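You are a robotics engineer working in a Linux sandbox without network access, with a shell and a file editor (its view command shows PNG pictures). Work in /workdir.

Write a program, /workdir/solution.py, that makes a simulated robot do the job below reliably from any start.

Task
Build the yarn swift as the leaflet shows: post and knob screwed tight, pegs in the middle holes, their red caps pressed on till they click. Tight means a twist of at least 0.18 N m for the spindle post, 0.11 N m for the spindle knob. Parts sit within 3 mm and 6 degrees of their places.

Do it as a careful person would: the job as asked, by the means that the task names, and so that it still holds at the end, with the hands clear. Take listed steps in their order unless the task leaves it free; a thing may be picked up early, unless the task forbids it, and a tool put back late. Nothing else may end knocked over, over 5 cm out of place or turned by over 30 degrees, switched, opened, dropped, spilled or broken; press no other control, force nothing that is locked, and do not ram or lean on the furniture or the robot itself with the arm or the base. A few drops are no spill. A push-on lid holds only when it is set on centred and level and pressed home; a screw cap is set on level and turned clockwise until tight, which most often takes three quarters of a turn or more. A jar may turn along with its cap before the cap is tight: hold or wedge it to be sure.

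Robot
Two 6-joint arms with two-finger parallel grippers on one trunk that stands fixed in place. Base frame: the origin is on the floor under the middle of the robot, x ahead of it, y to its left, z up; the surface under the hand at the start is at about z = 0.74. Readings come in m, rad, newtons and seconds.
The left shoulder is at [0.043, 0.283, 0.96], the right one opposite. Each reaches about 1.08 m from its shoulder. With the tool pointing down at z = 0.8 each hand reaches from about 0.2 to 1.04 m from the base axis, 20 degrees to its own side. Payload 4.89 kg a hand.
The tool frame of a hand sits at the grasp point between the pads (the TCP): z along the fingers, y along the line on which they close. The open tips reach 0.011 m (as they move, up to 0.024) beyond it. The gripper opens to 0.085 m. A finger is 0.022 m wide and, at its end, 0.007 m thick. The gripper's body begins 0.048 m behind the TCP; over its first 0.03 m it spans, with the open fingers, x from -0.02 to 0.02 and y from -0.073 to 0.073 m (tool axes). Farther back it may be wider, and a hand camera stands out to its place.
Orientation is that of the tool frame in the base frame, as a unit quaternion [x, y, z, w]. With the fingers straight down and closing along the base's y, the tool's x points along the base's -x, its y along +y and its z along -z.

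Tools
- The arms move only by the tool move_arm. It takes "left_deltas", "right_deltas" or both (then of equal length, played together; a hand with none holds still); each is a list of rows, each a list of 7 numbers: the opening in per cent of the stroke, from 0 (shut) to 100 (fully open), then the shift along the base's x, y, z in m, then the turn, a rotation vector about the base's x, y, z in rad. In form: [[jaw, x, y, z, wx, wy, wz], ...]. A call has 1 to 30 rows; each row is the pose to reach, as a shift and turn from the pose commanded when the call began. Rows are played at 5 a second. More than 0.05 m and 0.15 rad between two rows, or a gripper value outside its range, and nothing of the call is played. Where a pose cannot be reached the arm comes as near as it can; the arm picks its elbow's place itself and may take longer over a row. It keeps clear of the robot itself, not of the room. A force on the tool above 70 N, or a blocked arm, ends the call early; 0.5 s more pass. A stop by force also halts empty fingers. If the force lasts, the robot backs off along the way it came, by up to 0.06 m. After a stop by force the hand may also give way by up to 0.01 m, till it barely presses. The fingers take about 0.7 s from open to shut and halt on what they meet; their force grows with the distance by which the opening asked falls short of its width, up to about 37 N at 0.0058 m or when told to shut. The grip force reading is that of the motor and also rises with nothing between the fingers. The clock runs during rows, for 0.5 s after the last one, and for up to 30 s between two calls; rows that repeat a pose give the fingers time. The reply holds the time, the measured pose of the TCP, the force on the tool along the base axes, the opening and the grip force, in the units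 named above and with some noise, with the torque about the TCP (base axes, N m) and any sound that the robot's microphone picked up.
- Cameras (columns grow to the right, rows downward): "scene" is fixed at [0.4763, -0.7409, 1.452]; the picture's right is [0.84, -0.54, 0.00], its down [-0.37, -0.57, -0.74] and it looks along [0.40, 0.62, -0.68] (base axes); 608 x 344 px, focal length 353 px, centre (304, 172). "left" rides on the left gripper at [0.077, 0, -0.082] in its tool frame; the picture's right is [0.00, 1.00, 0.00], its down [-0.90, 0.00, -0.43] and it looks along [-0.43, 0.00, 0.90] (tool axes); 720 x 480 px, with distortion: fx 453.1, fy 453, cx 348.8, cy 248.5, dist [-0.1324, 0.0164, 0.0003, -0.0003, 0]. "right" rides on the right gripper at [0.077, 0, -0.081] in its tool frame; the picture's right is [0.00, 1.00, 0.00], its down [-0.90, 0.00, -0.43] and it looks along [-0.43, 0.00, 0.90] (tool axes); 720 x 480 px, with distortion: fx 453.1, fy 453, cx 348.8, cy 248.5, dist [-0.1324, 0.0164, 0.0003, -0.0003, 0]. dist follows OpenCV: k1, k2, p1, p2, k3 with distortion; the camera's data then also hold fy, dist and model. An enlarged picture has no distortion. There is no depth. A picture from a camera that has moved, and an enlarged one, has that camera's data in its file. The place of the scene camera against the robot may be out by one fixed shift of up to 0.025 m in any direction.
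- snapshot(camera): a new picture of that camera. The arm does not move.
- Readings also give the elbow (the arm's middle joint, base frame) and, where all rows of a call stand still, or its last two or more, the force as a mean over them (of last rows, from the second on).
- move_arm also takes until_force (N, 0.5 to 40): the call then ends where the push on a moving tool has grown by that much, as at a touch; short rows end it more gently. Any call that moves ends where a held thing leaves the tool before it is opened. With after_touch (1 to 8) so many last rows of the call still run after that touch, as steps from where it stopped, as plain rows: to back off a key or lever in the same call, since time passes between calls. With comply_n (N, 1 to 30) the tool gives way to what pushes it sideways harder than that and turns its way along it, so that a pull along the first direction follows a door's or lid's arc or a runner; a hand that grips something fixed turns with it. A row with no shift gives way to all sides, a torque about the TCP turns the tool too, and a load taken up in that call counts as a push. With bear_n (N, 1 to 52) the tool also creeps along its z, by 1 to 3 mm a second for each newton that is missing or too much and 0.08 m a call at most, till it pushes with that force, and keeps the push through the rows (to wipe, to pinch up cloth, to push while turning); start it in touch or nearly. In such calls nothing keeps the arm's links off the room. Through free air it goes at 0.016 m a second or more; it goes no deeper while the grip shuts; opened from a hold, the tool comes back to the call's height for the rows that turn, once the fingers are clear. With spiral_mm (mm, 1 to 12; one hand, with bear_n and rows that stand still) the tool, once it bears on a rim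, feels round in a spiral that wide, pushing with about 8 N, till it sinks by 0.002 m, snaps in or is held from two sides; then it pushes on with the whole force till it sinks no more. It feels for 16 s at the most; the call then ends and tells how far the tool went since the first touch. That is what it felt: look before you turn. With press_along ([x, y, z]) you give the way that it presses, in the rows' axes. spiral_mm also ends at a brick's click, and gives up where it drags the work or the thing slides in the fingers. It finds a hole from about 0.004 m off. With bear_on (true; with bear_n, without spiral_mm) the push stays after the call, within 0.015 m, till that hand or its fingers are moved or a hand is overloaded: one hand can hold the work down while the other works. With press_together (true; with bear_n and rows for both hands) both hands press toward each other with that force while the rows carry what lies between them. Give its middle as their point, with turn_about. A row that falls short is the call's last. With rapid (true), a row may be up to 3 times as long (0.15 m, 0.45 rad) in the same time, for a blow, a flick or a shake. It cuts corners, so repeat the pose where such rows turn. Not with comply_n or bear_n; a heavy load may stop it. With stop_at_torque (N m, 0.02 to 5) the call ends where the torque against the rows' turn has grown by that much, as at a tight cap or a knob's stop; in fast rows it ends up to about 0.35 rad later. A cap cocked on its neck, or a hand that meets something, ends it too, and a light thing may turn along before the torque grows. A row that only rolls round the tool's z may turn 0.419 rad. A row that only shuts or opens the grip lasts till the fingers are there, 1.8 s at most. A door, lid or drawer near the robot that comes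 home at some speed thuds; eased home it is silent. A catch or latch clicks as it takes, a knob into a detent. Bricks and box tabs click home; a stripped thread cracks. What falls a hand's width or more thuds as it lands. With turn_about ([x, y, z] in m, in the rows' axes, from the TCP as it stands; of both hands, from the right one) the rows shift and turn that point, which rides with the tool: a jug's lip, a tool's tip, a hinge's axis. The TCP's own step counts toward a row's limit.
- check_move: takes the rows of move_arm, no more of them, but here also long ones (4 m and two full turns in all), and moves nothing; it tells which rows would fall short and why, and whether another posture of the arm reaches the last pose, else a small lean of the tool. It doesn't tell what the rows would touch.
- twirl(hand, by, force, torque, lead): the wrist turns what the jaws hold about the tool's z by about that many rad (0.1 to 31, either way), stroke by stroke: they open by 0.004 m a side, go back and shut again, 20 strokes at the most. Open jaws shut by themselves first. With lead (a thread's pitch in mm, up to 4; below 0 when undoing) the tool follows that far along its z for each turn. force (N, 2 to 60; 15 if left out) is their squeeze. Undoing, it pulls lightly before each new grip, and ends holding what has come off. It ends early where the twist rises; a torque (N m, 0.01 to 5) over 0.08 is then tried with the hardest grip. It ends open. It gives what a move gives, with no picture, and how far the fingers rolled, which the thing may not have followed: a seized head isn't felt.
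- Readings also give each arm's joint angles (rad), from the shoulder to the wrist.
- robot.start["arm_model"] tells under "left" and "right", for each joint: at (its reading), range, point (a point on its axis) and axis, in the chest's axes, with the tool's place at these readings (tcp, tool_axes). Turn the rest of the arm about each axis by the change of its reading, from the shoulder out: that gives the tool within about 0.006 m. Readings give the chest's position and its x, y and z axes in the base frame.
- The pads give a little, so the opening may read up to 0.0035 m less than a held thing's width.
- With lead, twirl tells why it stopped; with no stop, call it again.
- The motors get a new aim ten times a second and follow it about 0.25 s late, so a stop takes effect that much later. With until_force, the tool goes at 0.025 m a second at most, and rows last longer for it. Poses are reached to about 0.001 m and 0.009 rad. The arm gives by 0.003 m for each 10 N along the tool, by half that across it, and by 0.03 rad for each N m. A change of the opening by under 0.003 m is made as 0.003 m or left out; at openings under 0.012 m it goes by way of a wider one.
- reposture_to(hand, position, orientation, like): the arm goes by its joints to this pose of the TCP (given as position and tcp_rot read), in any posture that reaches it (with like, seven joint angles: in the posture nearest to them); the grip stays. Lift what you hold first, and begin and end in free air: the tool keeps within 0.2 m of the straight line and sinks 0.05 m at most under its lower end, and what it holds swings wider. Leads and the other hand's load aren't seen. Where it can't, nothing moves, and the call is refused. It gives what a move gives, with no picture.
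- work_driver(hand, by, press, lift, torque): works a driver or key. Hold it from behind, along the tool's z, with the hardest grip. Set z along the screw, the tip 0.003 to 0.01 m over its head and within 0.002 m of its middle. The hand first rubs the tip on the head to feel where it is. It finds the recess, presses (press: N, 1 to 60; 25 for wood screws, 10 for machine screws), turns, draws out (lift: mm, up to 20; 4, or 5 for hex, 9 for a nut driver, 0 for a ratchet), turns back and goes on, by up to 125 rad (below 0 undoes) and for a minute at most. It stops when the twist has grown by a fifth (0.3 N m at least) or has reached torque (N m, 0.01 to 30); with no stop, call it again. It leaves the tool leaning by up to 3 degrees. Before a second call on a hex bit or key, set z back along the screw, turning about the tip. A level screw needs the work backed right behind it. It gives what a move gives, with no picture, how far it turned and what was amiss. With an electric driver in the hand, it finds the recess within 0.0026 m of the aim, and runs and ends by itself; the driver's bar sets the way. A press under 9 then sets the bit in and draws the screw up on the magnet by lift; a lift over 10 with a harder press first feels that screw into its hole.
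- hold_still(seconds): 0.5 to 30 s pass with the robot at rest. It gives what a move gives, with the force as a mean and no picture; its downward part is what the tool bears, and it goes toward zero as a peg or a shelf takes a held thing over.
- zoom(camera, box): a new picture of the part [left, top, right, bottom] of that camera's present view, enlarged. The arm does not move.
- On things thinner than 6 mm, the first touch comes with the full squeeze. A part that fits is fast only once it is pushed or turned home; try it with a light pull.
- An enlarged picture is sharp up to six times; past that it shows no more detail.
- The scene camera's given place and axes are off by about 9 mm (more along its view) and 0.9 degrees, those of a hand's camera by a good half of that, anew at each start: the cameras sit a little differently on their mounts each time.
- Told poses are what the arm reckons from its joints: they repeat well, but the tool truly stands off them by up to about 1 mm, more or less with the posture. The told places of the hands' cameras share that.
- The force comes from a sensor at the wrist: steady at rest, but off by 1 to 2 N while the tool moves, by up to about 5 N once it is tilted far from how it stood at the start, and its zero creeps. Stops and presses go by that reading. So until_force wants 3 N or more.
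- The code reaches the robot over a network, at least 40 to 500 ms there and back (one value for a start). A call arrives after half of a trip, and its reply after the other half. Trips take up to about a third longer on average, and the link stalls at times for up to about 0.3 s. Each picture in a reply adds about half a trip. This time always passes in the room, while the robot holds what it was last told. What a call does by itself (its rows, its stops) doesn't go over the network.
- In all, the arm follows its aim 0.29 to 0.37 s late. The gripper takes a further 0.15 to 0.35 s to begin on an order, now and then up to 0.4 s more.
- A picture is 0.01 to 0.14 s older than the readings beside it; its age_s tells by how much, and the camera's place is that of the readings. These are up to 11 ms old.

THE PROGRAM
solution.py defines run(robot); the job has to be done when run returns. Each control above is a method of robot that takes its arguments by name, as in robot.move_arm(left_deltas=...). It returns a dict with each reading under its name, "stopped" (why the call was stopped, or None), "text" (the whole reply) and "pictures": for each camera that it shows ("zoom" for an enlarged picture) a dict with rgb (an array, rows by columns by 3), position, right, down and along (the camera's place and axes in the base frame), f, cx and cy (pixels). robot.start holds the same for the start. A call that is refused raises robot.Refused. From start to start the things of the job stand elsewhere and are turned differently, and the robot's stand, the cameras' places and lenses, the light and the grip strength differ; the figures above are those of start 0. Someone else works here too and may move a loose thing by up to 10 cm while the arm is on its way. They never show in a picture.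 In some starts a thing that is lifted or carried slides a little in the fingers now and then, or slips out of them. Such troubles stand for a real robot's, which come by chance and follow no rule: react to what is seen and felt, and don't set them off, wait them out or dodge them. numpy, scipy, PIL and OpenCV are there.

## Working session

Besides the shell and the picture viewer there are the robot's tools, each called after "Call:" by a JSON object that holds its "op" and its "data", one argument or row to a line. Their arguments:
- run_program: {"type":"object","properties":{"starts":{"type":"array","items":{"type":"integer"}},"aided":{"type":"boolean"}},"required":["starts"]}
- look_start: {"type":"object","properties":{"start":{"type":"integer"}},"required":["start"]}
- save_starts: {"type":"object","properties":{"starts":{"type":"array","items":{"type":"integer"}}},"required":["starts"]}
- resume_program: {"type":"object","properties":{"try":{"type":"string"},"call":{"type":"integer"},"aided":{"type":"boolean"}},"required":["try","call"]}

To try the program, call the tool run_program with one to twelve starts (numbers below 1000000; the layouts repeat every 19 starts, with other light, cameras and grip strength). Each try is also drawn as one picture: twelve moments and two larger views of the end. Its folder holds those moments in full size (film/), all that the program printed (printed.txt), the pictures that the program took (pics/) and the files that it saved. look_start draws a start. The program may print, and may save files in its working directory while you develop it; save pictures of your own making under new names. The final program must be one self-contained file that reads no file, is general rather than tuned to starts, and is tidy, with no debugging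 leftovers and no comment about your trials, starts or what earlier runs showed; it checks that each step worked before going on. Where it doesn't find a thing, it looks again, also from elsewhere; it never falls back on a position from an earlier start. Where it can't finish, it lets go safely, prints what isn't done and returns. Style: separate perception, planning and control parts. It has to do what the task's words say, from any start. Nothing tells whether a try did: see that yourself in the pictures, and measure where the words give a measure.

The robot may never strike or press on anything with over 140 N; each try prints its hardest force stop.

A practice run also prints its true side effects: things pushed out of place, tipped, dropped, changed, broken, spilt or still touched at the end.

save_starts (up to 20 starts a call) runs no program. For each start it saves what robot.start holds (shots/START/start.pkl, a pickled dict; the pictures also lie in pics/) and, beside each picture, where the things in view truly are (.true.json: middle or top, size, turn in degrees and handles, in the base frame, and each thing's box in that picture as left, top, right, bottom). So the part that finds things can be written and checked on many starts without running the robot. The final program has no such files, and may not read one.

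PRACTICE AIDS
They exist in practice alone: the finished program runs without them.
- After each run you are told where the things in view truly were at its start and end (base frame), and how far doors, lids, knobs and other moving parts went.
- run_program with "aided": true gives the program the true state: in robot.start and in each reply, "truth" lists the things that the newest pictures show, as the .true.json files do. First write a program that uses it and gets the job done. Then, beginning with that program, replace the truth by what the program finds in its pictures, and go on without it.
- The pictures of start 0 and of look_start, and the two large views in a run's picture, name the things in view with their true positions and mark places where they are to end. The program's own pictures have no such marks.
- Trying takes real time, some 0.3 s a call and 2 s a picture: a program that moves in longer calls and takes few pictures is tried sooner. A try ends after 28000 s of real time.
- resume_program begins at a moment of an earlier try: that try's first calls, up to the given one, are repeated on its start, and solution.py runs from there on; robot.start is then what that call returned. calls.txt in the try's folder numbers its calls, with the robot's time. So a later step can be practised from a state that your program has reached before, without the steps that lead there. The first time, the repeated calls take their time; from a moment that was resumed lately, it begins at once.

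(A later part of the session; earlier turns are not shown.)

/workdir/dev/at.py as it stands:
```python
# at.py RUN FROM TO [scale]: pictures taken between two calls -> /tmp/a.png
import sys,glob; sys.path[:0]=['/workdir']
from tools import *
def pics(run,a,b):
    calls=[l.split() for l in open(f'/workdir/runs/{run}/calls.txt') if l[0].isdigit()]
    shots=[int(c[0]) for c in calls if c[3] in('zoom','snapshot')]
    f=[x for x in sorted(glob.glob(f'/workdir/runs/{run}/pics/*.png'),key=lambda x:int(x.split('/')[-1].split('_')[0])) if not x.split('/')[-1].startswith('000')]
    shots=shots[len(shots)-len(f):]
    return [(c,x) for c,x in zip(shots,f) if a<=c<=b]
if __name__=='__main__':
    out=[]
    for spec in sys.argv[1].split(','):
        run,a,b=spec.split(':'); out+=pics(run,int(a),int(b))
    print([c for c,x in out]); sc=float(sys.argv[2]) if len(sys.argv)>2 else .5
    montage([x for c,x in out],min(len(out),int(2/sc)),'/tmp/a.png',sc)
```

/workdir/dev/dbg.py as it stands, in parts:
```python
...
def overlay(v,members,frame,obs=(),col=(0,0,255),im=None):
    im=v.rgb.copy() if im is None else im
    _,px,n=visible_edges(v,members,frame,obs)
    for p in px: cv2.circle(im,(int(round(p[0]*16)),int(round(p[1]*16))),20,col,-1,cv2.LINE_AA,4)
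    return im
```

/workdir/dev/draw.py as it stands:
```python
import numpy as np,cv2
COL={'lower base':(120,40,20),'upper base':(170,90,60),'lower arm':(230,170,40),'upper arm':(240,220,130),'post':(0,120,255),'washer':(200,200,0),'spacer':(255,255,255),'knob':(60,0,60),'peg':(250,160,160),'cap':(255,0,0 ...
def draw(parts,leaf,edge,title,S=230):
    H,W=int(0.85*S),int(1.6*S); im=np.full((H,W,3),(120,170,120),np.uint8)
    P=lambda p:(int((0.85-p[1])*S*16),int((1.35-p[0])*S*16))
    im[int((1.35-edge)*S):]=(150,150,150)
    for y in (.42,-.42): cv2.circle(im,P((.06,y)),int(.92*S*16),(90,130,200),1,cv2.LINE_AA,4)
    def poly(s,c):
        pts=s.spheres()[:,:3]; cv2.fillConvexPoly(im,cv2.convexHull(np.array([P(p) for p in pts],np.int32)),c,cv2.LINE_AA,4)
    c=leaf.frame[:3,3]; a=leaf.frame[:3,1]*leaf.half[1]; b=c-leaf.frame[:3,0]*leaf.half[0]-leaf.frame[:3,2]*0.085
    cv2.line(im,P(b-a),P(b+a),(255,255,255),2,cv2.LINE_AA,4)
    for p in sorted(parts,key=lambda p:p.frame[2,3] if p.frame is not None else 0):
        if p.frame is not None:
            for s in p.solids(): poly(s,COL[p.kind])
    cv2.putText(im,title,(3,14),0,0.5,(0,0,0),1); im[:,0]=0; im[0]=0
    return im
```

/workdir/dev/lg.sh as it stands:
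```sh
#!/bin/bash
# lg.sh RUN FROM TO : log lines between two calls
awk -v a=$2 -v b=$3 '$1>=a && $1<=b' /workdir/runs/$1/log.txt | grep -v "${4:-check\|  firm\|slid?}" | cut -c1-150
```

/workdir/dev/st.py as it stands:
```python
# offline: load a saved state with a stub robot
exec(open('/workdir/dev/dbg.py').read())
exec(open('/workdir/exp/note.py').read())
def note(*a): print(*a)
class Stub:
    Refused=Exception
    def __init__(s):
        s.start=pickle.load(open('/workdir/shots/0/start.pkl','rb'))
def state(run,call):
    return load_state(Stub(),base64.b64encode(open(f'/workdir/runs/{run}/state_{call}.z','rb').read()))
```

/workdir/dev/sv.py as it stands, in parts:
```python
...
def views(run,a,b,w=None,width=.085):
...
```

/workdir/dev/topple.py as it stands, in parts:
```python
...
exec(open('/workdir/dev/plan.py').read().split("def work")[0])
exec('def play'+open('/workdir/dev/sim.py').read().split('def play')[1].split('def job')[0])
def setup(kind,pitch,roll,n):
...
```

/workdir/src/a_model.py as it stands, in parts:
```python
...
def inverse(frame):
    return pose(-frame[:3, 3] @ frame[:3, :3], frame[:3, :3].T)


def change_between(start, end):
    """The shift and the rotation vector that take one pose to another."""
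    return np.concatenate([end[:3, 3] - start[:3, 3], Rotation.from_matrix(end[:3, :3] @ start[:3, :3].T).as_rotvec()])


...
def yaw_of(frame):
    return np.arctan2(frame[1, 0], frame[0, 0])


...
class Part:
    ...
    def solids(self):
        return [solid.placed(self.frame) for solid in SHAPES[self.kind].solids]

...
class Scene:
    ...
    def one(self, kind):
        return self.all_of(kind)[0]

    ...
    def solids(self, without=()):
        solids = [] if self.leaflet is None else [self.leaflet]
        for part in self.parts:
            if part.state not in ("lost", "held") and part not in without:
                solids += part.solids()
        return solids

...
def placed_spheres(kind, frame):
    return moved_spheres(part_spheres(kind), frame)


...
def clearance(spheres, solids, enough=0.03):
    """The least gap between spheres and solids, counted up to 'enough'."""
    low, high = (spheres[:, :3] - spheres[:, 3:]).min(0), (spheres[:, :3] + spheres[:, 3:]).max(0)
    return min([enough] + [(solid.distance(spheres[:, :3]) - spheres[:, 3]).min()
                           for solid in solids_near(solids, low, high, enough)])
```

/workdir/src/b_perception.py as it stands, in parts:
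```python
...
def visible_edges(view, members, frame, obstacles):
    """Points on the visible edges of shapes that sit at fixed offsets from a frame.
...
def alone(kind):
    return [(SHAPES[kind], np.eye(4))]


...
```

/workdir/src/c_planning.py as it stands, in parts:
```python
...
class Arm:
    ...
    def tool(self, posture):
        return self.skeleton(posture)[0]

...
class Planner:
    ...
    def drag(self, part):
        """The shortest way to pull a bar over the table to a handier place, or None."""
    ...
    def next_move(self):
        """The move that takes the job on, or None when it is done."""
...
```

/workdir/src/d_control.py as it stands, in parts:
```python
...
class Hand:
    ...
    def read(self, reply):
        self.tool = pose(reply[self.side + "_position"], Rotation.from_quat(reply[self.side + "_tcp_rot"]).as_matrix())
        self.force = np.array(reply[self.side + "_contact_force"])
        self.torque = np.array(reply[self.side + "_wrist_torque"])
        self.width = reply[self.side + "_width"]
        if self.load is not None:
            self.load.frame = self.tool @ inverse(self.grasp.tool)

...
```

```bash
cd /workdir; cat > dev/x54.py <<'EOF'
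import re,glob,sys,numpy as np
for f in sorted(glob.glob(f'/workdir/runs/{sys.argv[1]}_start*/log.txt')):
    print('==',f.split('/')[-2]); out=[]; n=0; holes=[]
    for l in open(f):
        w=l.replace('[',' ').replace(']',' ').split()
        if len(w)<2: continue
        if w[1]=='PICK' and w[2]=='peg' and w[3]=='seat':
            if out: print(' '.join(out))
            out=[w[0]+':']
        elif w[1]=='line': n+=1; last=float(w[3])
        elif w[1]=='hole': holes.append((float(w[4]),float(w[5])))
        elif w[1]=='START': out.append(f'[b{float(w[3]):+.2f} n{n} r{float(w[7]):+.2f} z{holes[0][0]:+.1f} d{float(w[5]):+.1f} s{min(h[1] for h in holes):.2f}]'); n=0; holes=[]
        elif w[1]=='TROUBLE' and out: out.append('T:'+' '.join(w[2:]))
        elif w[1]=='LEVEL': out.append('LEVEL')
        if w[1]=='hole' and prev=='DEEPER': out.append(f'z{holes.pop()[0]:+.1f}')
        prev=w[1]
    print(' '.join(out))
EOF
python3 dev/x54.py 054
```

```text
== 054_start0
473: [b+0.35 n1 r+0.39 z+1.0 d+0.2 s1.00]
503: [b+0.35 n9 r+0.06 z-0.4 d-0.4 s1.00]
539: [b+0.35 n1 r+0.47 z+1.0 d-0.4 s0.95]
568: [b+0.35 n9 r+0.18 z+0.5 d-0.4 s1.00] T:the cap left the left hand T:the cap does not sit right between the fingers T:the cap is not seen in its seat T:something fell T:something is in the way of the peg
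== 054_start11

== 054_start12
404: [b+0.75 n5 r+1.41 z+0.4 d+3.3 s1.00] [b-0.05 n5 r+0.14 z+0.3 d-0.1 s1.00] [b+1.20 n1 r+1.09 z+0.3 d+3.1 s1.00] [b-0.50 n9 r-0.22 z+0.3 d-0.0 s1.00] [b+0.35 n1 r+0.19 z+0.4 d+0.2 s1.00] z+0.4 z+0.3
480: [b+0.75 n1 r+0.80 z+0.5 d+1.9 s1.00] [b-0.05 n2 r-0.29 z+0.4 d+0.0 s0.98] [b+1.20 n9 r+1.09 z+0.3 d+2.4 s1.00] [b-0.50 n5 r-0.22 z+0.2 d+2.3 s1.00] [b+0.35 n5 r+0.25 z+0.3 d-0.2 s1.00] z+0.6 z+0.5
555: [b+0.75 n1 r+0.30 z+0.6 d-0.0 s0.99] [b-0.05 n3 r-0.16 z+0.6 d+0.2 s0.16] [b+1.20 n1 r+1.27 z+0.7 d+4.6 s0.09] [b-0.50 n2 r-0.77 z+0.6 d+0.3 s0.07] [b+0.35 n1 r+0.44 z+0.7 d+7.0 s0.09] [b-0.05 n3 r-0.19 z+0.6 d+0.2 s0.99] z+0.3 z+0.6
632: [b+0.75 n1 r+0.92 z+0.9 d+0.1 s0.86] [b-0.05 n2 r+0.18 z+3.2 d+1.4 s0.94] [b+1.20 n1 r+1.07 z+0.6 d-2.4 s0.96] [b-0.50 n1 r-0.32 z+3.3 d+2.2 s0.93] [b+0.35 n1 r+0.63 z+3.1 d+2.4 s0.93] [b-0.05 n1 r+0.33 z+0.7 d-2.6 s0.95] z+3.2 z+3.5 T:the seat of the cap is not where it was
798: [b+0.35 n7 r+0.57 z+0.6 d+0.0 s1.00] z+0.4 z+0.4
871: [b+0.35 n9 r-0.36 z+0.8 d+2.6 s1.00] [b-0.05 n9 r-0.86 z-1.2 d-0.0 s0.58] z+2.0 z+2.7 T:something fell
1100: [b+0.35 n3 r+0.11 z+0.2 d-0.0 s1.00] z+0.3 z+0.5
== 054_start16
465: [b+0.35 n8 r+0.18 z+0.3 d+0.2 s1.00]
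502: [b+0.35 n1 r+0.48 z+0.2 d-0.4 s1.00]
530: [b+0.35 n4 r+0.17 z+0.4 d-0.3 s1.00]
562: [b+0.35 n3 r+0.17 z+0.2 d-0.1 s1.00]
== 054_start2
398: [b+0.35 n3 r+0.22 z+0.7 d-0.1 s1.00]
430: [b+0.35 n1 r+0.28 z-0.6 d-0.0 s1.00]
458: T:the peg left the right hand
490: [b+0.35 n2 r+0.38 z+1.1 d-0.3 s1.00]
553: [b+0.35 n1 r+0.32 z+0.6 d-0.9 s1.00]
== 054_start3
408: [b+0.75 n6 r+0.54 z+0.8 d+0.2 s1.00] [b-0.05 n3 r+0.13 z+0.7 d+2.9 s0.99] [b+1.20 n1 r+1.07 z+0.9 d+2.8 s1.00] [b-0.50 n1 r+0.19 z+0.8 d+3.0 s1.00] [b+0.35 n2 r+0.50 z+0.8 d+0.1 s1.00] z+0.9 z+1.3
476: [b+0.75 n3 r+0.83 z+0.3 d+0.2 s1.00] [b-0.05 n6 r+0.59 z+0.0 d+1.9 s1.00] [b+1.20 n6 r+1.12 z+0.2 d+0.3 s1.00] [b-0.50 n1 r-0.39 z+0.1 d+3.2 s1.00] [b+0.35 n1 r+0.46 z+0.3 d-0.1 s1.00] z+0.4 z+0.4
546: [b+0.75 n4 r+0.37 z-0.7 d+0.2 s0.99] [b-0.05 n1 r-0.29 z+0.1 d+0.9 s0.17] [b+1.20 n4 r+0.73 z-0.8 d-0.2 s0.99] [b-0.50 n6 r-0.50 z-0.8 d+2.5 s0.99] [b+0.35 n6 r+0.29 z-0.8 d-0.1 s0.99] z-0.8 z-0.9
622: [b+0.75 n4 r+0.48 z+3.6 d+0.5 s0.90] [b-0.05 n1 r+0.09 z+3.5 d-0.1 s0.91] [b+1.20 n3 r+0.44 z+3.6 d+0.2 s0.83] [b-0.50 n2 r+0.03 z+3.7 d+2.9 s0.93] [b+0.35 n2 r+0.52 z+3.3 d+0.0 s0.88] z+3.4 z+3.6
== 054_start4
405: [b+0.75 n1 r+0.86 z+0.6 d+0.3 s1.00] [b-0.05 n1 r+0.09 z+0.7 d+2.3 s1.00] [b+1.20 n5 r+0.95 z+0.5 d+0.1 s1.00] [b-0.50 n1 r-0.35 z+0.7 d+3.7 s1.00] [b+0.35 n1 r+0.29 z+0.7 d+0.2 s1.00] z+0.7 z+0.8
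467: [b+0.75 n2 r+0.47 z-0.6 d-0.3 s1.00] [b-0.05 n3 r-0.03 z-0.4 d+0.1 s1.00] [b+1.20 n5 r+1.47 z-0.6 d+2.0 s1.00] [b-0.50 n1 r-0.86 z-0.6 d+2.3 s1.00] [b+0.35 n3 r+0.47 z-0.6 d-0.1 s1.00] z-0.8 z-0.5
534: [b+0.75 n1 r+0.46 z+1.3 d+0.1 s1.00] [b-0.05 n2 r+0.10 z+0.4 d+3.4 s1.00] [b+1.20 n9 r+0.99 z+1.1 d+0.0 s0.99] [b-0.50 n3 r+0.05 z+0.9 d+3.6 s1.00] [b+0.35 n1 r+0.40 z+1.1 d+2.4 s1.00] [b-0.05 n3 r+0.01 z+1.4 d-0.0 s1.00] z+1.2 z+1.3
618: [b+0.75 n2 r+0.60 z+0.7 d+0.1 s1.00] [b-0.05 n3 r-0.05 z+0.5 d-0.1 s1.00] [b+1.20 n2 r+1.22 z+0.2 d+1.7 s1.00] [b-0.50 n1 r-0.70 z+0.6 d-0.4 s1.00] [b+0.35 n1 r+0.28 z+0.7 d-0.3 s1.00] z+0.5 z+1.1
== 054_start5
392: [b+0.75 n1 r+0.51 z+1.2 d+1.8 s1.00] [b-0.05 n1 r-0.31 z+1.1 d-0.0 s1.00] [b+1.20 n3 r+0.71 z+1.1 d+2.1 s1.00] [b-0.50 n9 r-0.27 z+1.3 d+2.1 s1.00] [b+0.35 n1 r+0.06 z+1.1 d+0.2 s1.00] z+1.1 z+1.1
462: [b+0.75 n7 r+0.61 z+1.7 d+0.1 s1.00] [b-0.05 n6 r-0.35 z+1.5 d-0.6 s1.00] [b+1.20 n9 r+0.51 z+1.8 d-0.2 s1.00] [b-0.50 n4 r-0.79 z+1.9 d+2.5 s1.00] [b+0.35 n2 r-0.38 z+1.8 d-0.3 s1.00] z+2.1 z+2.2
543: [b+0.75 n3 r+0.41 z+0.2 d+2.2 s0.99] [b-0.05 n4 r+0.07 z+0.4 d+0.2 s1.00] [b+1.20 n1 r+1.01 z+0.2 d+3.0 s1.00] [b-0.50 n2 r-0.49 z+0.1 d+2.5 s1.00] [b+0.35 n9 r+0.62 z+0.4 d+2.6 s1.00] [b-0.05 n3 r+0.28 z+0.1 d-0.0 s1.00] z+0.2 z+0.3
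630: [b+0.75 n9 r+0.83 z+0.8 d-0.4 s1.00] [b-0.05 n4 r-0.11 z+1.0 d-0.7 s1.00] [b+1.20 n2 r+0.98 z+1.0 d-0.3 s1.00] [b-0.50 n1 r-0.12 z+1.4 d-0.5 s1.00] [b+0.35 n7 r+0.17 z+0.9 d-0.9 s1.00] z+1.8 z+1.9
== 054_start6
432: [b+0.75 n9 r+0.64 z+0.7 d+0.6 s1.00] [b-0.05 n9 r-0.57 z+0.4 d+3.1 s1.00] [b+1.20 n6 r+0.48 z+0.4 d-0.1 s1.00] [b-0.50 n7 r-0.57 z+0.5 d+3.5 s1.00] [b+0.35 n3 r+0.39 z+0.6 d+0.1 s1.00] z+0.2 z+0.7
521: [b+0.75 n1 r+0.43 z+0.7 d-0.0 s1.00] [b-0.05 n2 r-0.09 z+0.7 d-0.6 s1.00] [b+1.20 n9 r+0.83 z+0.7 d+2.0 s0.98] [b-0.50 n3 r-0.09 z+0.7 d-0.5 s1.00] [b+0.35 n1 r+0.14 z+0.8 d-0.4 s1.00] z+7.5 z+1.0
590: [b+0.75 n3 r+0.44 z+0.3 d-0.0 s1.00] [b-0.05 n4 r-0.10 z+0.1 d-0.4 s1.00] [b+1.20 n1 r+1.13 z+0.5 d+2.9 s1.00] [b-0.50 n6 r-0.58 z+0.3 d-0.3 s1.00] [b+0.35 n6 r+0.17 z+0.3 d-0.0 s1.00] z+0.4 z+0.7
664: [b+0.75 n3 r+0.10 z-0.6 d-0.1 s0.99] [b-0.05 n1 r-0.00 z-0.7 d-0.2 s0.99] [b+1.20 n1 r+0.95 z-0.7 d+2.3 s0.99] [b-0.50 n4 r-0.64 z-0.7 d-0.0 s0.99] [b+0.35 n3 r+0.41 z-0.6 d+0.1 s0.99] z-0.5 z-0.4
== 054_start7
494: [b+0.35 n2 r+0.21 z+0.2 d-0.0 s1.00]
525: T:the peg left the right hand
557: [b+0.35 n6 r+0.51 z+0.6 d+0.0 s1.00]
590: [b+0.35 n2 r+0.06 z-0.6 d+0.1 s1.00]
620: [b+0.35 n1 r+0.45 z+0.2 d-0.1 s1.00] T:the cap left the right hand
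== 054_start8
462: [b+0.35 n2 r+0.07 z+0.2 d+0.1 s1.00]
493: [b+0.35 n1 r+0.09 z+0.8 d+0.2 s1.00]
521: [b+0.35 n3 r-0.10 z-0.5 d+0.2 s1.00]
552: [b+0.35 n1 r+0.29 z+0.7 d+0.1 s1.00]
== 054_start9
444: [b+0.75 n1 r+0.44 z+0.0 d-0.0 s1.00] [b-0.05 n6 r-0.07 z-0.1 d+2.5 s1.00] [b+1.20 n1 r+0.95 z-0.2 d+2.5 s1.00] [b-0.50 n9 r-0.70 z-0.0 d+3.9 s1.00] [b+0.35 n5 r+0.17 z-0.3 d-0.4 s1.00] z-0.2 z+0.1
521: [b+0.75 n3 r+0.65 z+0.7 d-0.1 s1.00] [b-0.05 n2 r+0.08 z+0.8 d-0.1 s1.00] [b+1.20 n9 r+1.08 z+0.8 d-0.2 s1.00] [b-0.50 n1 r-0.66 z+0.5 d+3.4 s1.00] [b+0.35 n1 r+0.75 z+0.7 d-0.3 s1.00] z+1.1 z+1.0
591: [b+0.75 n2 r+0.76 z-1.5 d-0.5 s1.00] [b-0.05 n1 r+0.13 z+8.3 d+9.2 s1.00] [b+1.20 n6 r+0.68 z-1.1 d+2.7 s0.98] [b-0.50 n2 r-0.11 z-1.0 d+2.8 s1.00] [b+0.35 n3 r+0.06 z-1.1 d-0.0 s1.00] z-1.0 z-0.8
658: [b+0.75 n1 r+0.42 z+0.1 d+0.3 s1.00] [b-0.05 n4 r+0.24 z+0.1 d+0.3 s1.00] [b+1.20 n1 r+1.24 z+0.1 d+2.8 s1.00] [b-0.50 n2 r-0.18 z-0.0 d+0.3 s1.00] [b+0.35 n3 r+0.41 z-5.7 d-4.4 s0.14] z-3.3 z-6.0 T:the peg is not seen in its seat T:there is no way to take the peg T:there is no way to take the peg T:there is no way to take the peg T:there is no way to take the peg T:there is no way to take the peg T:there is no way to take the peg
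```

```bash
cd /workdir && n=$(grep -n "TROUBLE the spacer left" runs/054_start11/log.txt | cut -d: -f1); tail -n +$n runs/054_start11/log.txt | grep -v "check\|  firm\|slid?\|small\|other pose" | cut -c1-160 | head -60; tail -12 runs/054_start11/calls.txt | cut -c1-400; echo; grep -B12 -A8 "refused" runs/054_start16/log.txt | cut -c1-160
```

```text
233 TROUBLE the spacer left the left hand
233 STATE 536
253 swift False [-0.46  1.42  0.  ] 0.005 0.7 1668
253  found? spacer [ 0.76 -0.03  0.74] [0. 0. 1.] 0.714 21
253   there? spacer 0.206 286 0 27
253 survey lost ['spacer']
275 swift False [-0.04 -0.07  0.  ] -0.001 0.695 2633
275  found? spacer [ 0.76 -0.03  0.74] [0. 0. 1.] 0.64 25
275   there? spacer 0.232 482 0 43
275 survey lost ['spacer']
275 STATE 635
275 PICK post seat right 0.0 0.018 [ 0.73 -0.1   0.76] [0.26 0.72 1.31 0.   0.   0.12]
278 inspect post [ 0.44 -0.21  0.  ] 0.947 341
280  down None [-0.13  0.06 -0.14]
281  closed 5.5 [0.5 0.5 0.1]
282  dragged None [ 0.5 -0.8  0.4]
303 swift False [ 0.19 -0.29  0.  ] 0.001 0.66 1266
303  found? spacer [0.74 0.05 0.77] [0. 0. 1.] 0.787 268
303 survey lost []
303 STATE 718
303 PICK spacer seat right 0.0 0.599 [0.74 0.05 0.77] [ 0.44  0.99  1.01  0.    0.   -0.08]
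305 inspect spacer [-0.95 -0.59  0.  ] 0.728 103
307  down None [ 0.49  0.41 -0.13]
308  closed 35.6 [-0.2  0.7  0.3]
310 in hand spacer [ 1.57 -0.62 -0.   -0.   -0.   -0.  ] 0.672 67
310    SLID
312 in hand spacer [-0.26  0.26 -0.   -0.   -0.    0.04] 1.0 68
313 swift False [ 0.3  -0.23  0.  ] 0.001 0.699 622
314 seat spacer [-0.27  0.12  0.  ] 0.949 156
317  lowered [ 0.55  0.18 -0.78] [0.3 0.8 0.8] [-0.09  0.01 -0.02]
320 inspect spacer [-0.81  0.14  0.  ] 0.891 92
320 STATE 769
320 PICK cap by right 0.0 0.532 [ 0.9  -0.14  0.74] [ 0.17  1.22  0.61  0.    0.   -0.09]
322 inspect cap [ 0.7  -0.87  0.  ] 1.0 84
324  down None [ 0.49  0.01 -0.01]
325  closed 22.9 [-0.2  0.4  0.1]
327 in hand cap [ 0.29 -0.36  0.    0.    0.    0.  ] 1.0 44
329 in hand cap [-0.44  0.19 -0.    0.    0.    0.  ] 0.953 43
331  lowered [0.56 0.19 0.1 ] [-0.5  0.7  0.3] [-0.06 -0.07 -0.03]
333 STATE 800
333 PICK post seat right 0.0 0.008 [ 0.71 -0.04  0.76] [ 0.36  0.74  1.28  0.    0.   -0.05]
336 inspect post [-0.61  0.11  0.  ] 0.743 214
338  down None [ 0.38 -0.32 -0.04]
339  closed 5.5 [ 0.4 -0.1  0.3]
340  dragged None [-1.   1.2 -0.6]
361 swift False [-0.82 -0.45  0.  ] -0.005 0.658 1575
361 survey lost []
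361 STATE 854
361 PICK lower arm by left 3.865 4.863 [1.08 0.31 0.74] [-0.15  1.4   0.32  0.3   0.21  1.95]
366 inspect lower arm [-0.47 -0.85  0.  ] 0.552 297
366   or [-0.  0. -1.] 0.554 296
368  down None [-0.05  0.22  0.68]
369  closed 33.2 [0.5 0.3 2.9]
370  dragged stopped in row 5 (left hand): the force on the tool changed by as much as was asked; the commanded pose now lies on the row's line, as far along as
371 TROUBLE the lower arm met something
371 STATE 882
372 TROUBLE a call was refused: row 1 steps farther than a row can; nothing moved
372 STATE 887
372 TROUBLE a call was refused: row 1 steps farther than a row can; nothing moved
372 STATE 887
361 854.1 s snapshot
362 863.0 s move_arm
363 868.1 s move_arm
364 869.7 s move_arm
365 869.9 s zoom
366 870.2 s snapshot
367 872.3 s move_arm
368 875.5 s move_arm
369 877.3 s move_arm
370 880.7 s move_arm
371 882.4 s move_arm
372 887.2 s move_arm

84 in hand lower base [-1.04  0.71 -0.    0.    2.61  0.62] 0.862 246
84    slid? [-0.92  0.71 -0.09 -0.01  7.05  0.79] 0.866 246
84    firm
86  lowered [ 0.37 -0.13 -1.54] [-0.1 -0.4  0.7] [ 0.   -0.05 -0.02]
90 inspect lower base [-0.34 -0.4   0.  ] 0.846 344
90 STATE 189
90 PICK upper base seat right 1.06 1.759 [ 0.81 -0.66  0.74] [-0.48  0.83  1.4   0.    0.    0.05]
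95 inspect upper base [-0.18  0.12  0.  ] 0.996 224
97  down None [0.22 0.07 0.04]
98  closed 40.0 [-0.4 -0.5  1.3]
101 in hand upper base [-0.2  -0.76 -0.    0.   -3.55 -0.65] 1.0 93
101 INJECT upper base 0.4
104 TROUBLE a call was refused: row 1 steps farther than a row can; nothing moved
104 STATE 218
108  lowered [ 0.44  0.01 -1.51] [-0.6  0.3  2.1] [-0.15 -0.46  0.06]
130 swift False [ 1.06 -1.5   0.  ] 0.004 0.695 761
130   check lower base [ 0.   -0.01  0.  ] 0.696 761
130   check upper base [-2.88  1.35  0.  ] 0.468 222
130   check post [-0.29 -0.13  0.  ] 0.731 394
130   check washer [ 0.58 -0.62  0.  ] 0.774 288
130   check spacer [-0.13  0.05  0.  ] 0.841 345
```

```bash
cd /workdir && grep "dragged" runs/054_start11/log.txt | cut -c150-400; grep -h -B5 "dragged" runs/04[789]_start11/log.txt runs/04[789]_start9/log.txt runs/054_start9/log.txt| grep "PICK\|dragged" | cut -c1-140 | head -30; cat > /tmp/t6.py <<'EOF'
exec(open('/workdir/dev/sim.py').read())
w=state('054_start11',361); P=w.planner; m=P.next_move(); s=w.scene
print(m.part.kind,m.part.frame[:3,3],yaw_of(m.part.frame),'->',m.goal[:3,3],yaw_of(m.goal),len(m.drag),change_between(np.eye(4),m.grasp.tip),inverse(m.grasp.tool)[:3,3],m.grasp.tool[:3,3])
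ims=[]
for f in (m.drag[0],m.drag[5],m.goal):
    m.part.frame=f; print(clearance(placed_spheres(m.part.kind,f),s.solids([m.part]))); ims.append(draw(s.parts,s.leaflet,s.table_edge,'',400))
cv2.imwrite('/tmp/b.png',np.hstack(ims[::2])[...,::-1])
EOF
python3 /tmp/t6.py; python3 dev/at.py 054_start11:363:372 0.8; ls runs/054_start11/film
```

```text
ar along as the tool got [-0.6  0.1  2.9]
243 PICK lower arm by left 3.865 4.868 [1.08 0.31 0.74] [-0.15  1.41  0.32  0.3   0.21  1.95]
251  dragged None [2.7 1.  4.1]
396 PICK lower arm seat left 2.22 2.458 [ 0.72 -0.13  0.81] [-0.75  1.05  0.75  0.    0.    1.59]
402  dragged None [ 0.4  1.  -0.2]
313 PICK lower arm by left 3.865 4.859 [1.08 0.31 0.74] [-0.15  1.4   0.32  0.3   0.21  1.95]
322  dragged None [2.9 1.1 5.6]
139 PICK upper base seat left 0.456 0.949 [ 0.73 -0.04  0.74] [-0.44  1.1   0.86  0.    0.    0.09]
146  dragged None [0.5 1.3 0.4]
378 PICK post seat left 0.0 0.009 [ 0.71 -0.1   0.76] [-0.51  0.93  0.92  0.    0.    0.06]
387  dragged None [-0.4 -0.5  0.2]
493 PICK cap by right 0.3 0.509 [ 0.84 -0.42  0.74] [-0.18  0.85  1.36  0.    0.    1.39]
500  dragged None [ 1.   1.1 -0.1]
599 PICK lower arm seat left 2.22 2.488 [ 0.73 -0.04  0.81] [-0.66  0.83  1.16  0.    0.    1.79]
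605  dragged None [-0.7  0.3  0. ]
846 PICK lower arm seat left 2.22 2.843 [ 0.73 -0.04  0.81] [-0.22  1.    0.84  0.    0.   -1.12]
853  dragged None [-0.6  0.7 -0.1]
lower arm [1.08 0.31 0.74] 1.0418911327051883 -> [1.01 0.31 0.74] 1.0418911327051883 6 [ 0.   0.   0.  -0.2  0.   0. ] [0.13 0.   0.07] [-0.14  0.    0.03]
0.03
0.03
0.03
[365, 366]
00_0s.png
01_25s.png
02_71s.png
03_101s.png
04_161s.png
05_204s.png
06_293s.png
07_367s.png
08_456s.png
09_571s.png
10_782s.png
11_889s.png
```

View /tmp/b.png

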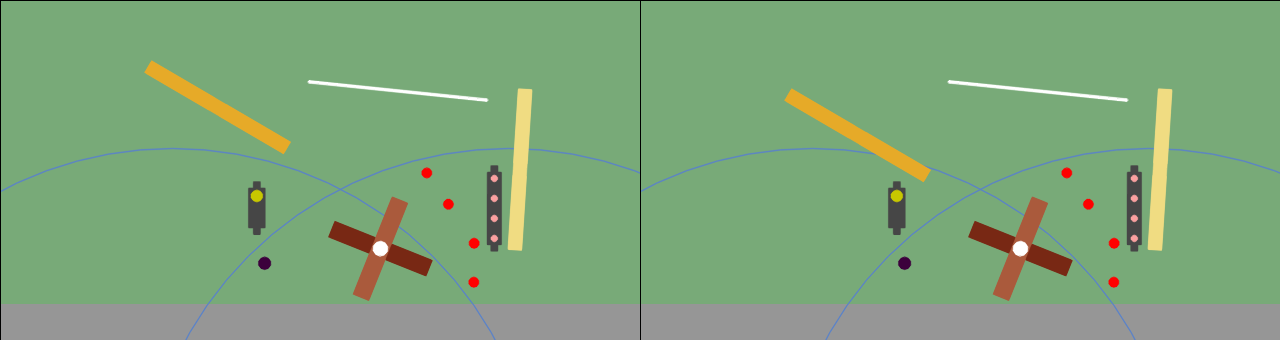

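View /tmp/a.png

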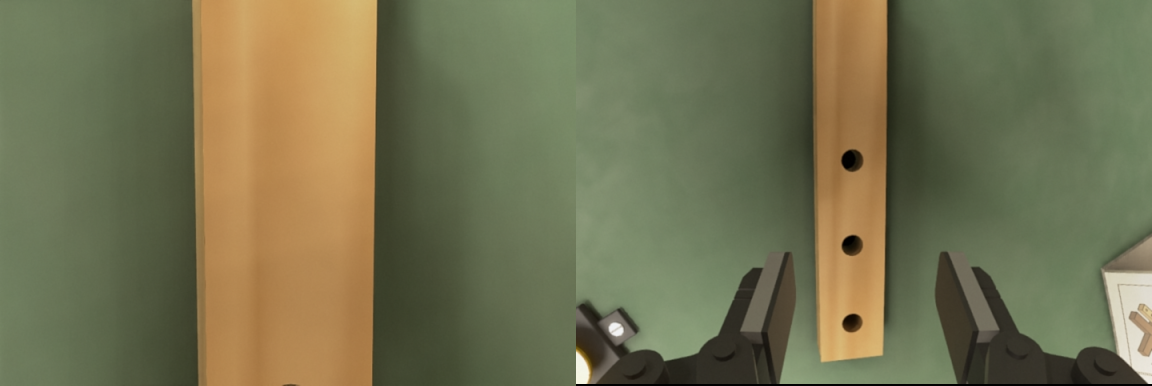

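```bash
cd /workdir && dev/lg.sh 054_start12 632 800 "check\|  firm\|slid?\|line up\|small\|other pose" | head -70; dev/lg.sh 054_start3 622 700 "check\|  firm\|slid?\|line up\|small\|other pose" | head -24
```

```text
632 inspect peg [-0.53 -0.07  0.  ] 0.937 271
632 STATE 1155
632 PICK peg seat right 0.3 0.932 [ 0.9  -0.24  0.76] [ 0.06  0.99  0.96  0.15 -0.01  0.06]
636 inspect peg [0.9  0.21 0.  ] 0.976 250
638  down None [-0.64  0.48  0.13]
639  closed 14.7 [-1.2 -1.  -0.5]
642 in hand peg [ 0.11  0.3  -0.   -0.    2.81  5.4 ] 0.911 180
646 in hand peg [-0.1  -0.02 -0.   -0.    1.68  1.93] 0.906 180
647 swift False [-1.5   0.74  0.  ] -0.002 1.0 25
647 swift True [-0.42 -0.21  0.  ] 0.015 0.862 181
648 seat peg [-0.2  -0.13  1.09] 1.0 66
649 PROBE 0.75 1
651   hole [-0.39 -0.36  0.92] 0.863 80
653  lowered [ 0.12  0.12 11.42] [-0.5 -0.6 -0.7] [ 0.1  -0.08  0.02]
654   hole [-0.29 -0.56  0.85] 1.0 69
654  START PEG 0.75 dip 0.074 r 0.92
655 PROBE -0.05 1
658   hole [-1.42 -0.56  3.24] 0.945 73
660  lowered [ 0.19  0.14 11.91] [-1.2 -0.1 -0.3] [ 0.06 -0.2   0.  ]
661   hole [-1.56 -0.79  1.81] 1.0 67
661  START PEG -0.05 dip 1.432 r 0.185
662 PROBE 1.2 1
664   hole [-0.32 -0.41  0.6 ] 0.963 80
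666  lowered [ 0.1  -0.29 11.32] [-0.6 -1.1 -0.5] [ 0.14 -0.07  0.03]
667   hole [-1.51 -0.38  3.01] 0.985 68
667  START PEG 1.2 dip -2.404 r 1.067
668 PROBE -0.5 1
670   hole [-1.57 -0.42  3.31] 0.934 76
672  lowered [-0.06  0.32 11.62] [-0.8 -1.  -0.1] [ 0.25 -0.22  0.02]
673   hole [-0.53  0.36  1.09] 0.966 58
673  START PEG -0.5 dip 2.225 r -0.322
674 REAL
676   hole [-1.6  -0.52  3.11] 0.934 76
678  lowered [-0.09  0.5  11.42] [-1.6 -1.  -0.7] [ 0.16 -0.23  0.01]
679   hole [-0.59 -0.49  0.7 ] 0.985 67
679  START PEG 0.35 dip 2.407 r 0.629
683 in hand peg [-0.16 -0.81 -0.   -0.    0.75 -1.23] 0.826 178
684 swift False [-1.   0.4  0. ] -0.001 1.0 25
684 swift True [ 0.05 -0.35  0.  ] -0.001 0.84 175
685 seat peg [-0.13 -0.06  0.81] 1.0 66
688   hole [-0.28  0.08  0.74] 0.974 78
690  lowered [ 0.33  0.21 11.32] [-0.8 -0.6 -0.7] [ 0.1  -0.11  0.01]
691   hole [-1.99 -0.22  3.3 ] 0.955 66
691  START PEG -0.05 dip -2.56 r 0.332
693  lowered [0.43 0.21 6.82] [-1.2 -0.9 -0.3] [ 0.13 -0.16  0.01]
693 DEEPER 7
694   hole [-1.93 -0.29  3.18] 0.968 62
696  lowered [0.23 0.41 3.32] [-1.7 -0.7 -0.4] [ 0.11 -0.24  0.01]
696 DEEPER 3
697   hole [-1.29  0.62  3.51] 1.0 49
699  lowered [0.23 0.21 0.72] [-2.2 -0.7 -0.7] [ 0.11 -0.32  0.  ]
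701 in hand peg [ 0.63  0.45 -0.   -0.    3.82 -0.96] 0.869 145
705 inspect peg [-0.36  0.76  0.  ] 0.877 244
705 STATE 1240
705 PICK cap seat left 0.0 0.483 [0.78 0.19 0.74] [-0.13  0.86  1.34  0.    0.   -0.13]
709 inspect cap [1.23 0.66 0.  ] 1.0 85
711  down None [ 0.29  0.38 -0.51]
712  closed 22.8 [0.5 0.6 0.4]
714 in hand cap [ 0.06 -0.39  0.   -0.    0.    0.  ] 1.0 45
716 in hand cap [ 0.02  0.22 -0.    0.    0.    0.  ] 1.0 44
717 swift False [-1.02  0.46  0.  ] 0.004 0.692 78
717 swift True [-1.38  0.89  0.  ] -0.013 0.664 435
718 seat cap [-0.22  0.31 -0.08] 0.802 197
721  lowered [ 0.55 -0.12  1.67] [-0.7  1.3  0.6] [-0.22 -0.11  0.05]
722 in hand cap [ 0.17 -0.33 -0.   -0.   -0.    0.  ] 1.0 45
725 inspect cap [ 0.48 -0.14  0.  ] 1.0 86
725 STATE 1294
725 PICK cap seat right 0.0 0.664 [ 0.77 -0.18  0.74] [ 0.15  0.86  1.34  0.    0.   -1.16]
728 inspect cap [0.92 0.95 0.  ] 1.0 84
730  down None [ 0.11 -0.15 -0.71]
622 inspect peg [-0.55  0.94  0.  ] 0.851 296
622 STATE 1140
622 PICK peg seat right 0.3 0.769 [ 0.9  -0.29  0.76] [ 0.    0.97  1.01  0.15 -0.    0.  ]
626 inspect peg [-0.61  0.53  0.  ] 0.996 258
628  down None [ 0.4  -0.31  0.33]
629  closed 14.8 [ 0.4 -0.2  0.4]
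632 in hand peg [ 0.43  0.54 -0.   -0.   -1.88 -8.22] 0.936 173
636 in hand peg [-0.25 -0.    0.   -0.   -3.06 -5.  ] 0.823 175
637 swift False [-1.07  1.11  0.  ] -0.011 1.0 22
637 swift True [-0.4   0.01  0.  ] -0.002 0.785 172
638 seat peg [-0.13 -0.01  0.56] 0.908 65
639 PROBE 0.75 1
644   hole [-1.13  0.15  3.63] 0.9 70
646  lowered [-0.22 -0.15 11.42] [-0.8 -0.2  0.2] [-0.02 -0.07  0.  ]
647   hole [-1.51 -0.37  3.18] 0.971 68
647  START PEG 0.75 dip 0.451 r 0.484
648 PROBE -0.05 1
650   hole [-0.89  0.37  3.51] 0.912 68
652  lowered [ 0.39 -0.2  11.12] [-0.4 -0.3  0.2] [ 0.05 -0.04  0.01]
653   hole [-1.84 -0.09  3.6 ] 0.906 64
653  START PEG -0.05 dip -0.095 r 0.09
654 PROBE 1.2 1
658   hole [-1.81 -0.22  3.62] 0.827 75
660  lowered [-0.51 -0.56 11.81] [-0.8 -0.2  0.5] [-0.06  0.    0.01]
```

```bash
cd /workdir && cat > /tmp/t7.py <<'EOF'
exec(open('/workdir/dev/sv.py').read())
ims=[]
for run,st,cs in (('054_start12',632,(651,658,661)),('054_start3',622,(644,647)),('054_start4',618,(None,))):
    w=state(run,st)
    if cs[0] is None: cs=[int(l.split()[0]) for l in open(f'runs/{run}/log.txt') if ' hole ' in l and int(l.split()[0])>st][:1]
    for c in cs:
        v=views(run,c,c,w)[0]; arm=min([w.scene.one('lower arm'),w.scene.one('upper arm')],key=lambda a:-len(visible_edges(v,alone(a.kind),a.frame,())[0]))
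        ims.append(cv2.resize(overlay(v,alone(arm.kind),arm.frame),None,fx=.7,fy=.7))
cv2.imwrite('/tmp/a.png',np.vstack([np.hstack(ims[:3]),np.hstack(ims[3:])])[...,::-1])
EOF
python3 /tmp/t7.py
```

```text
(no output)
```

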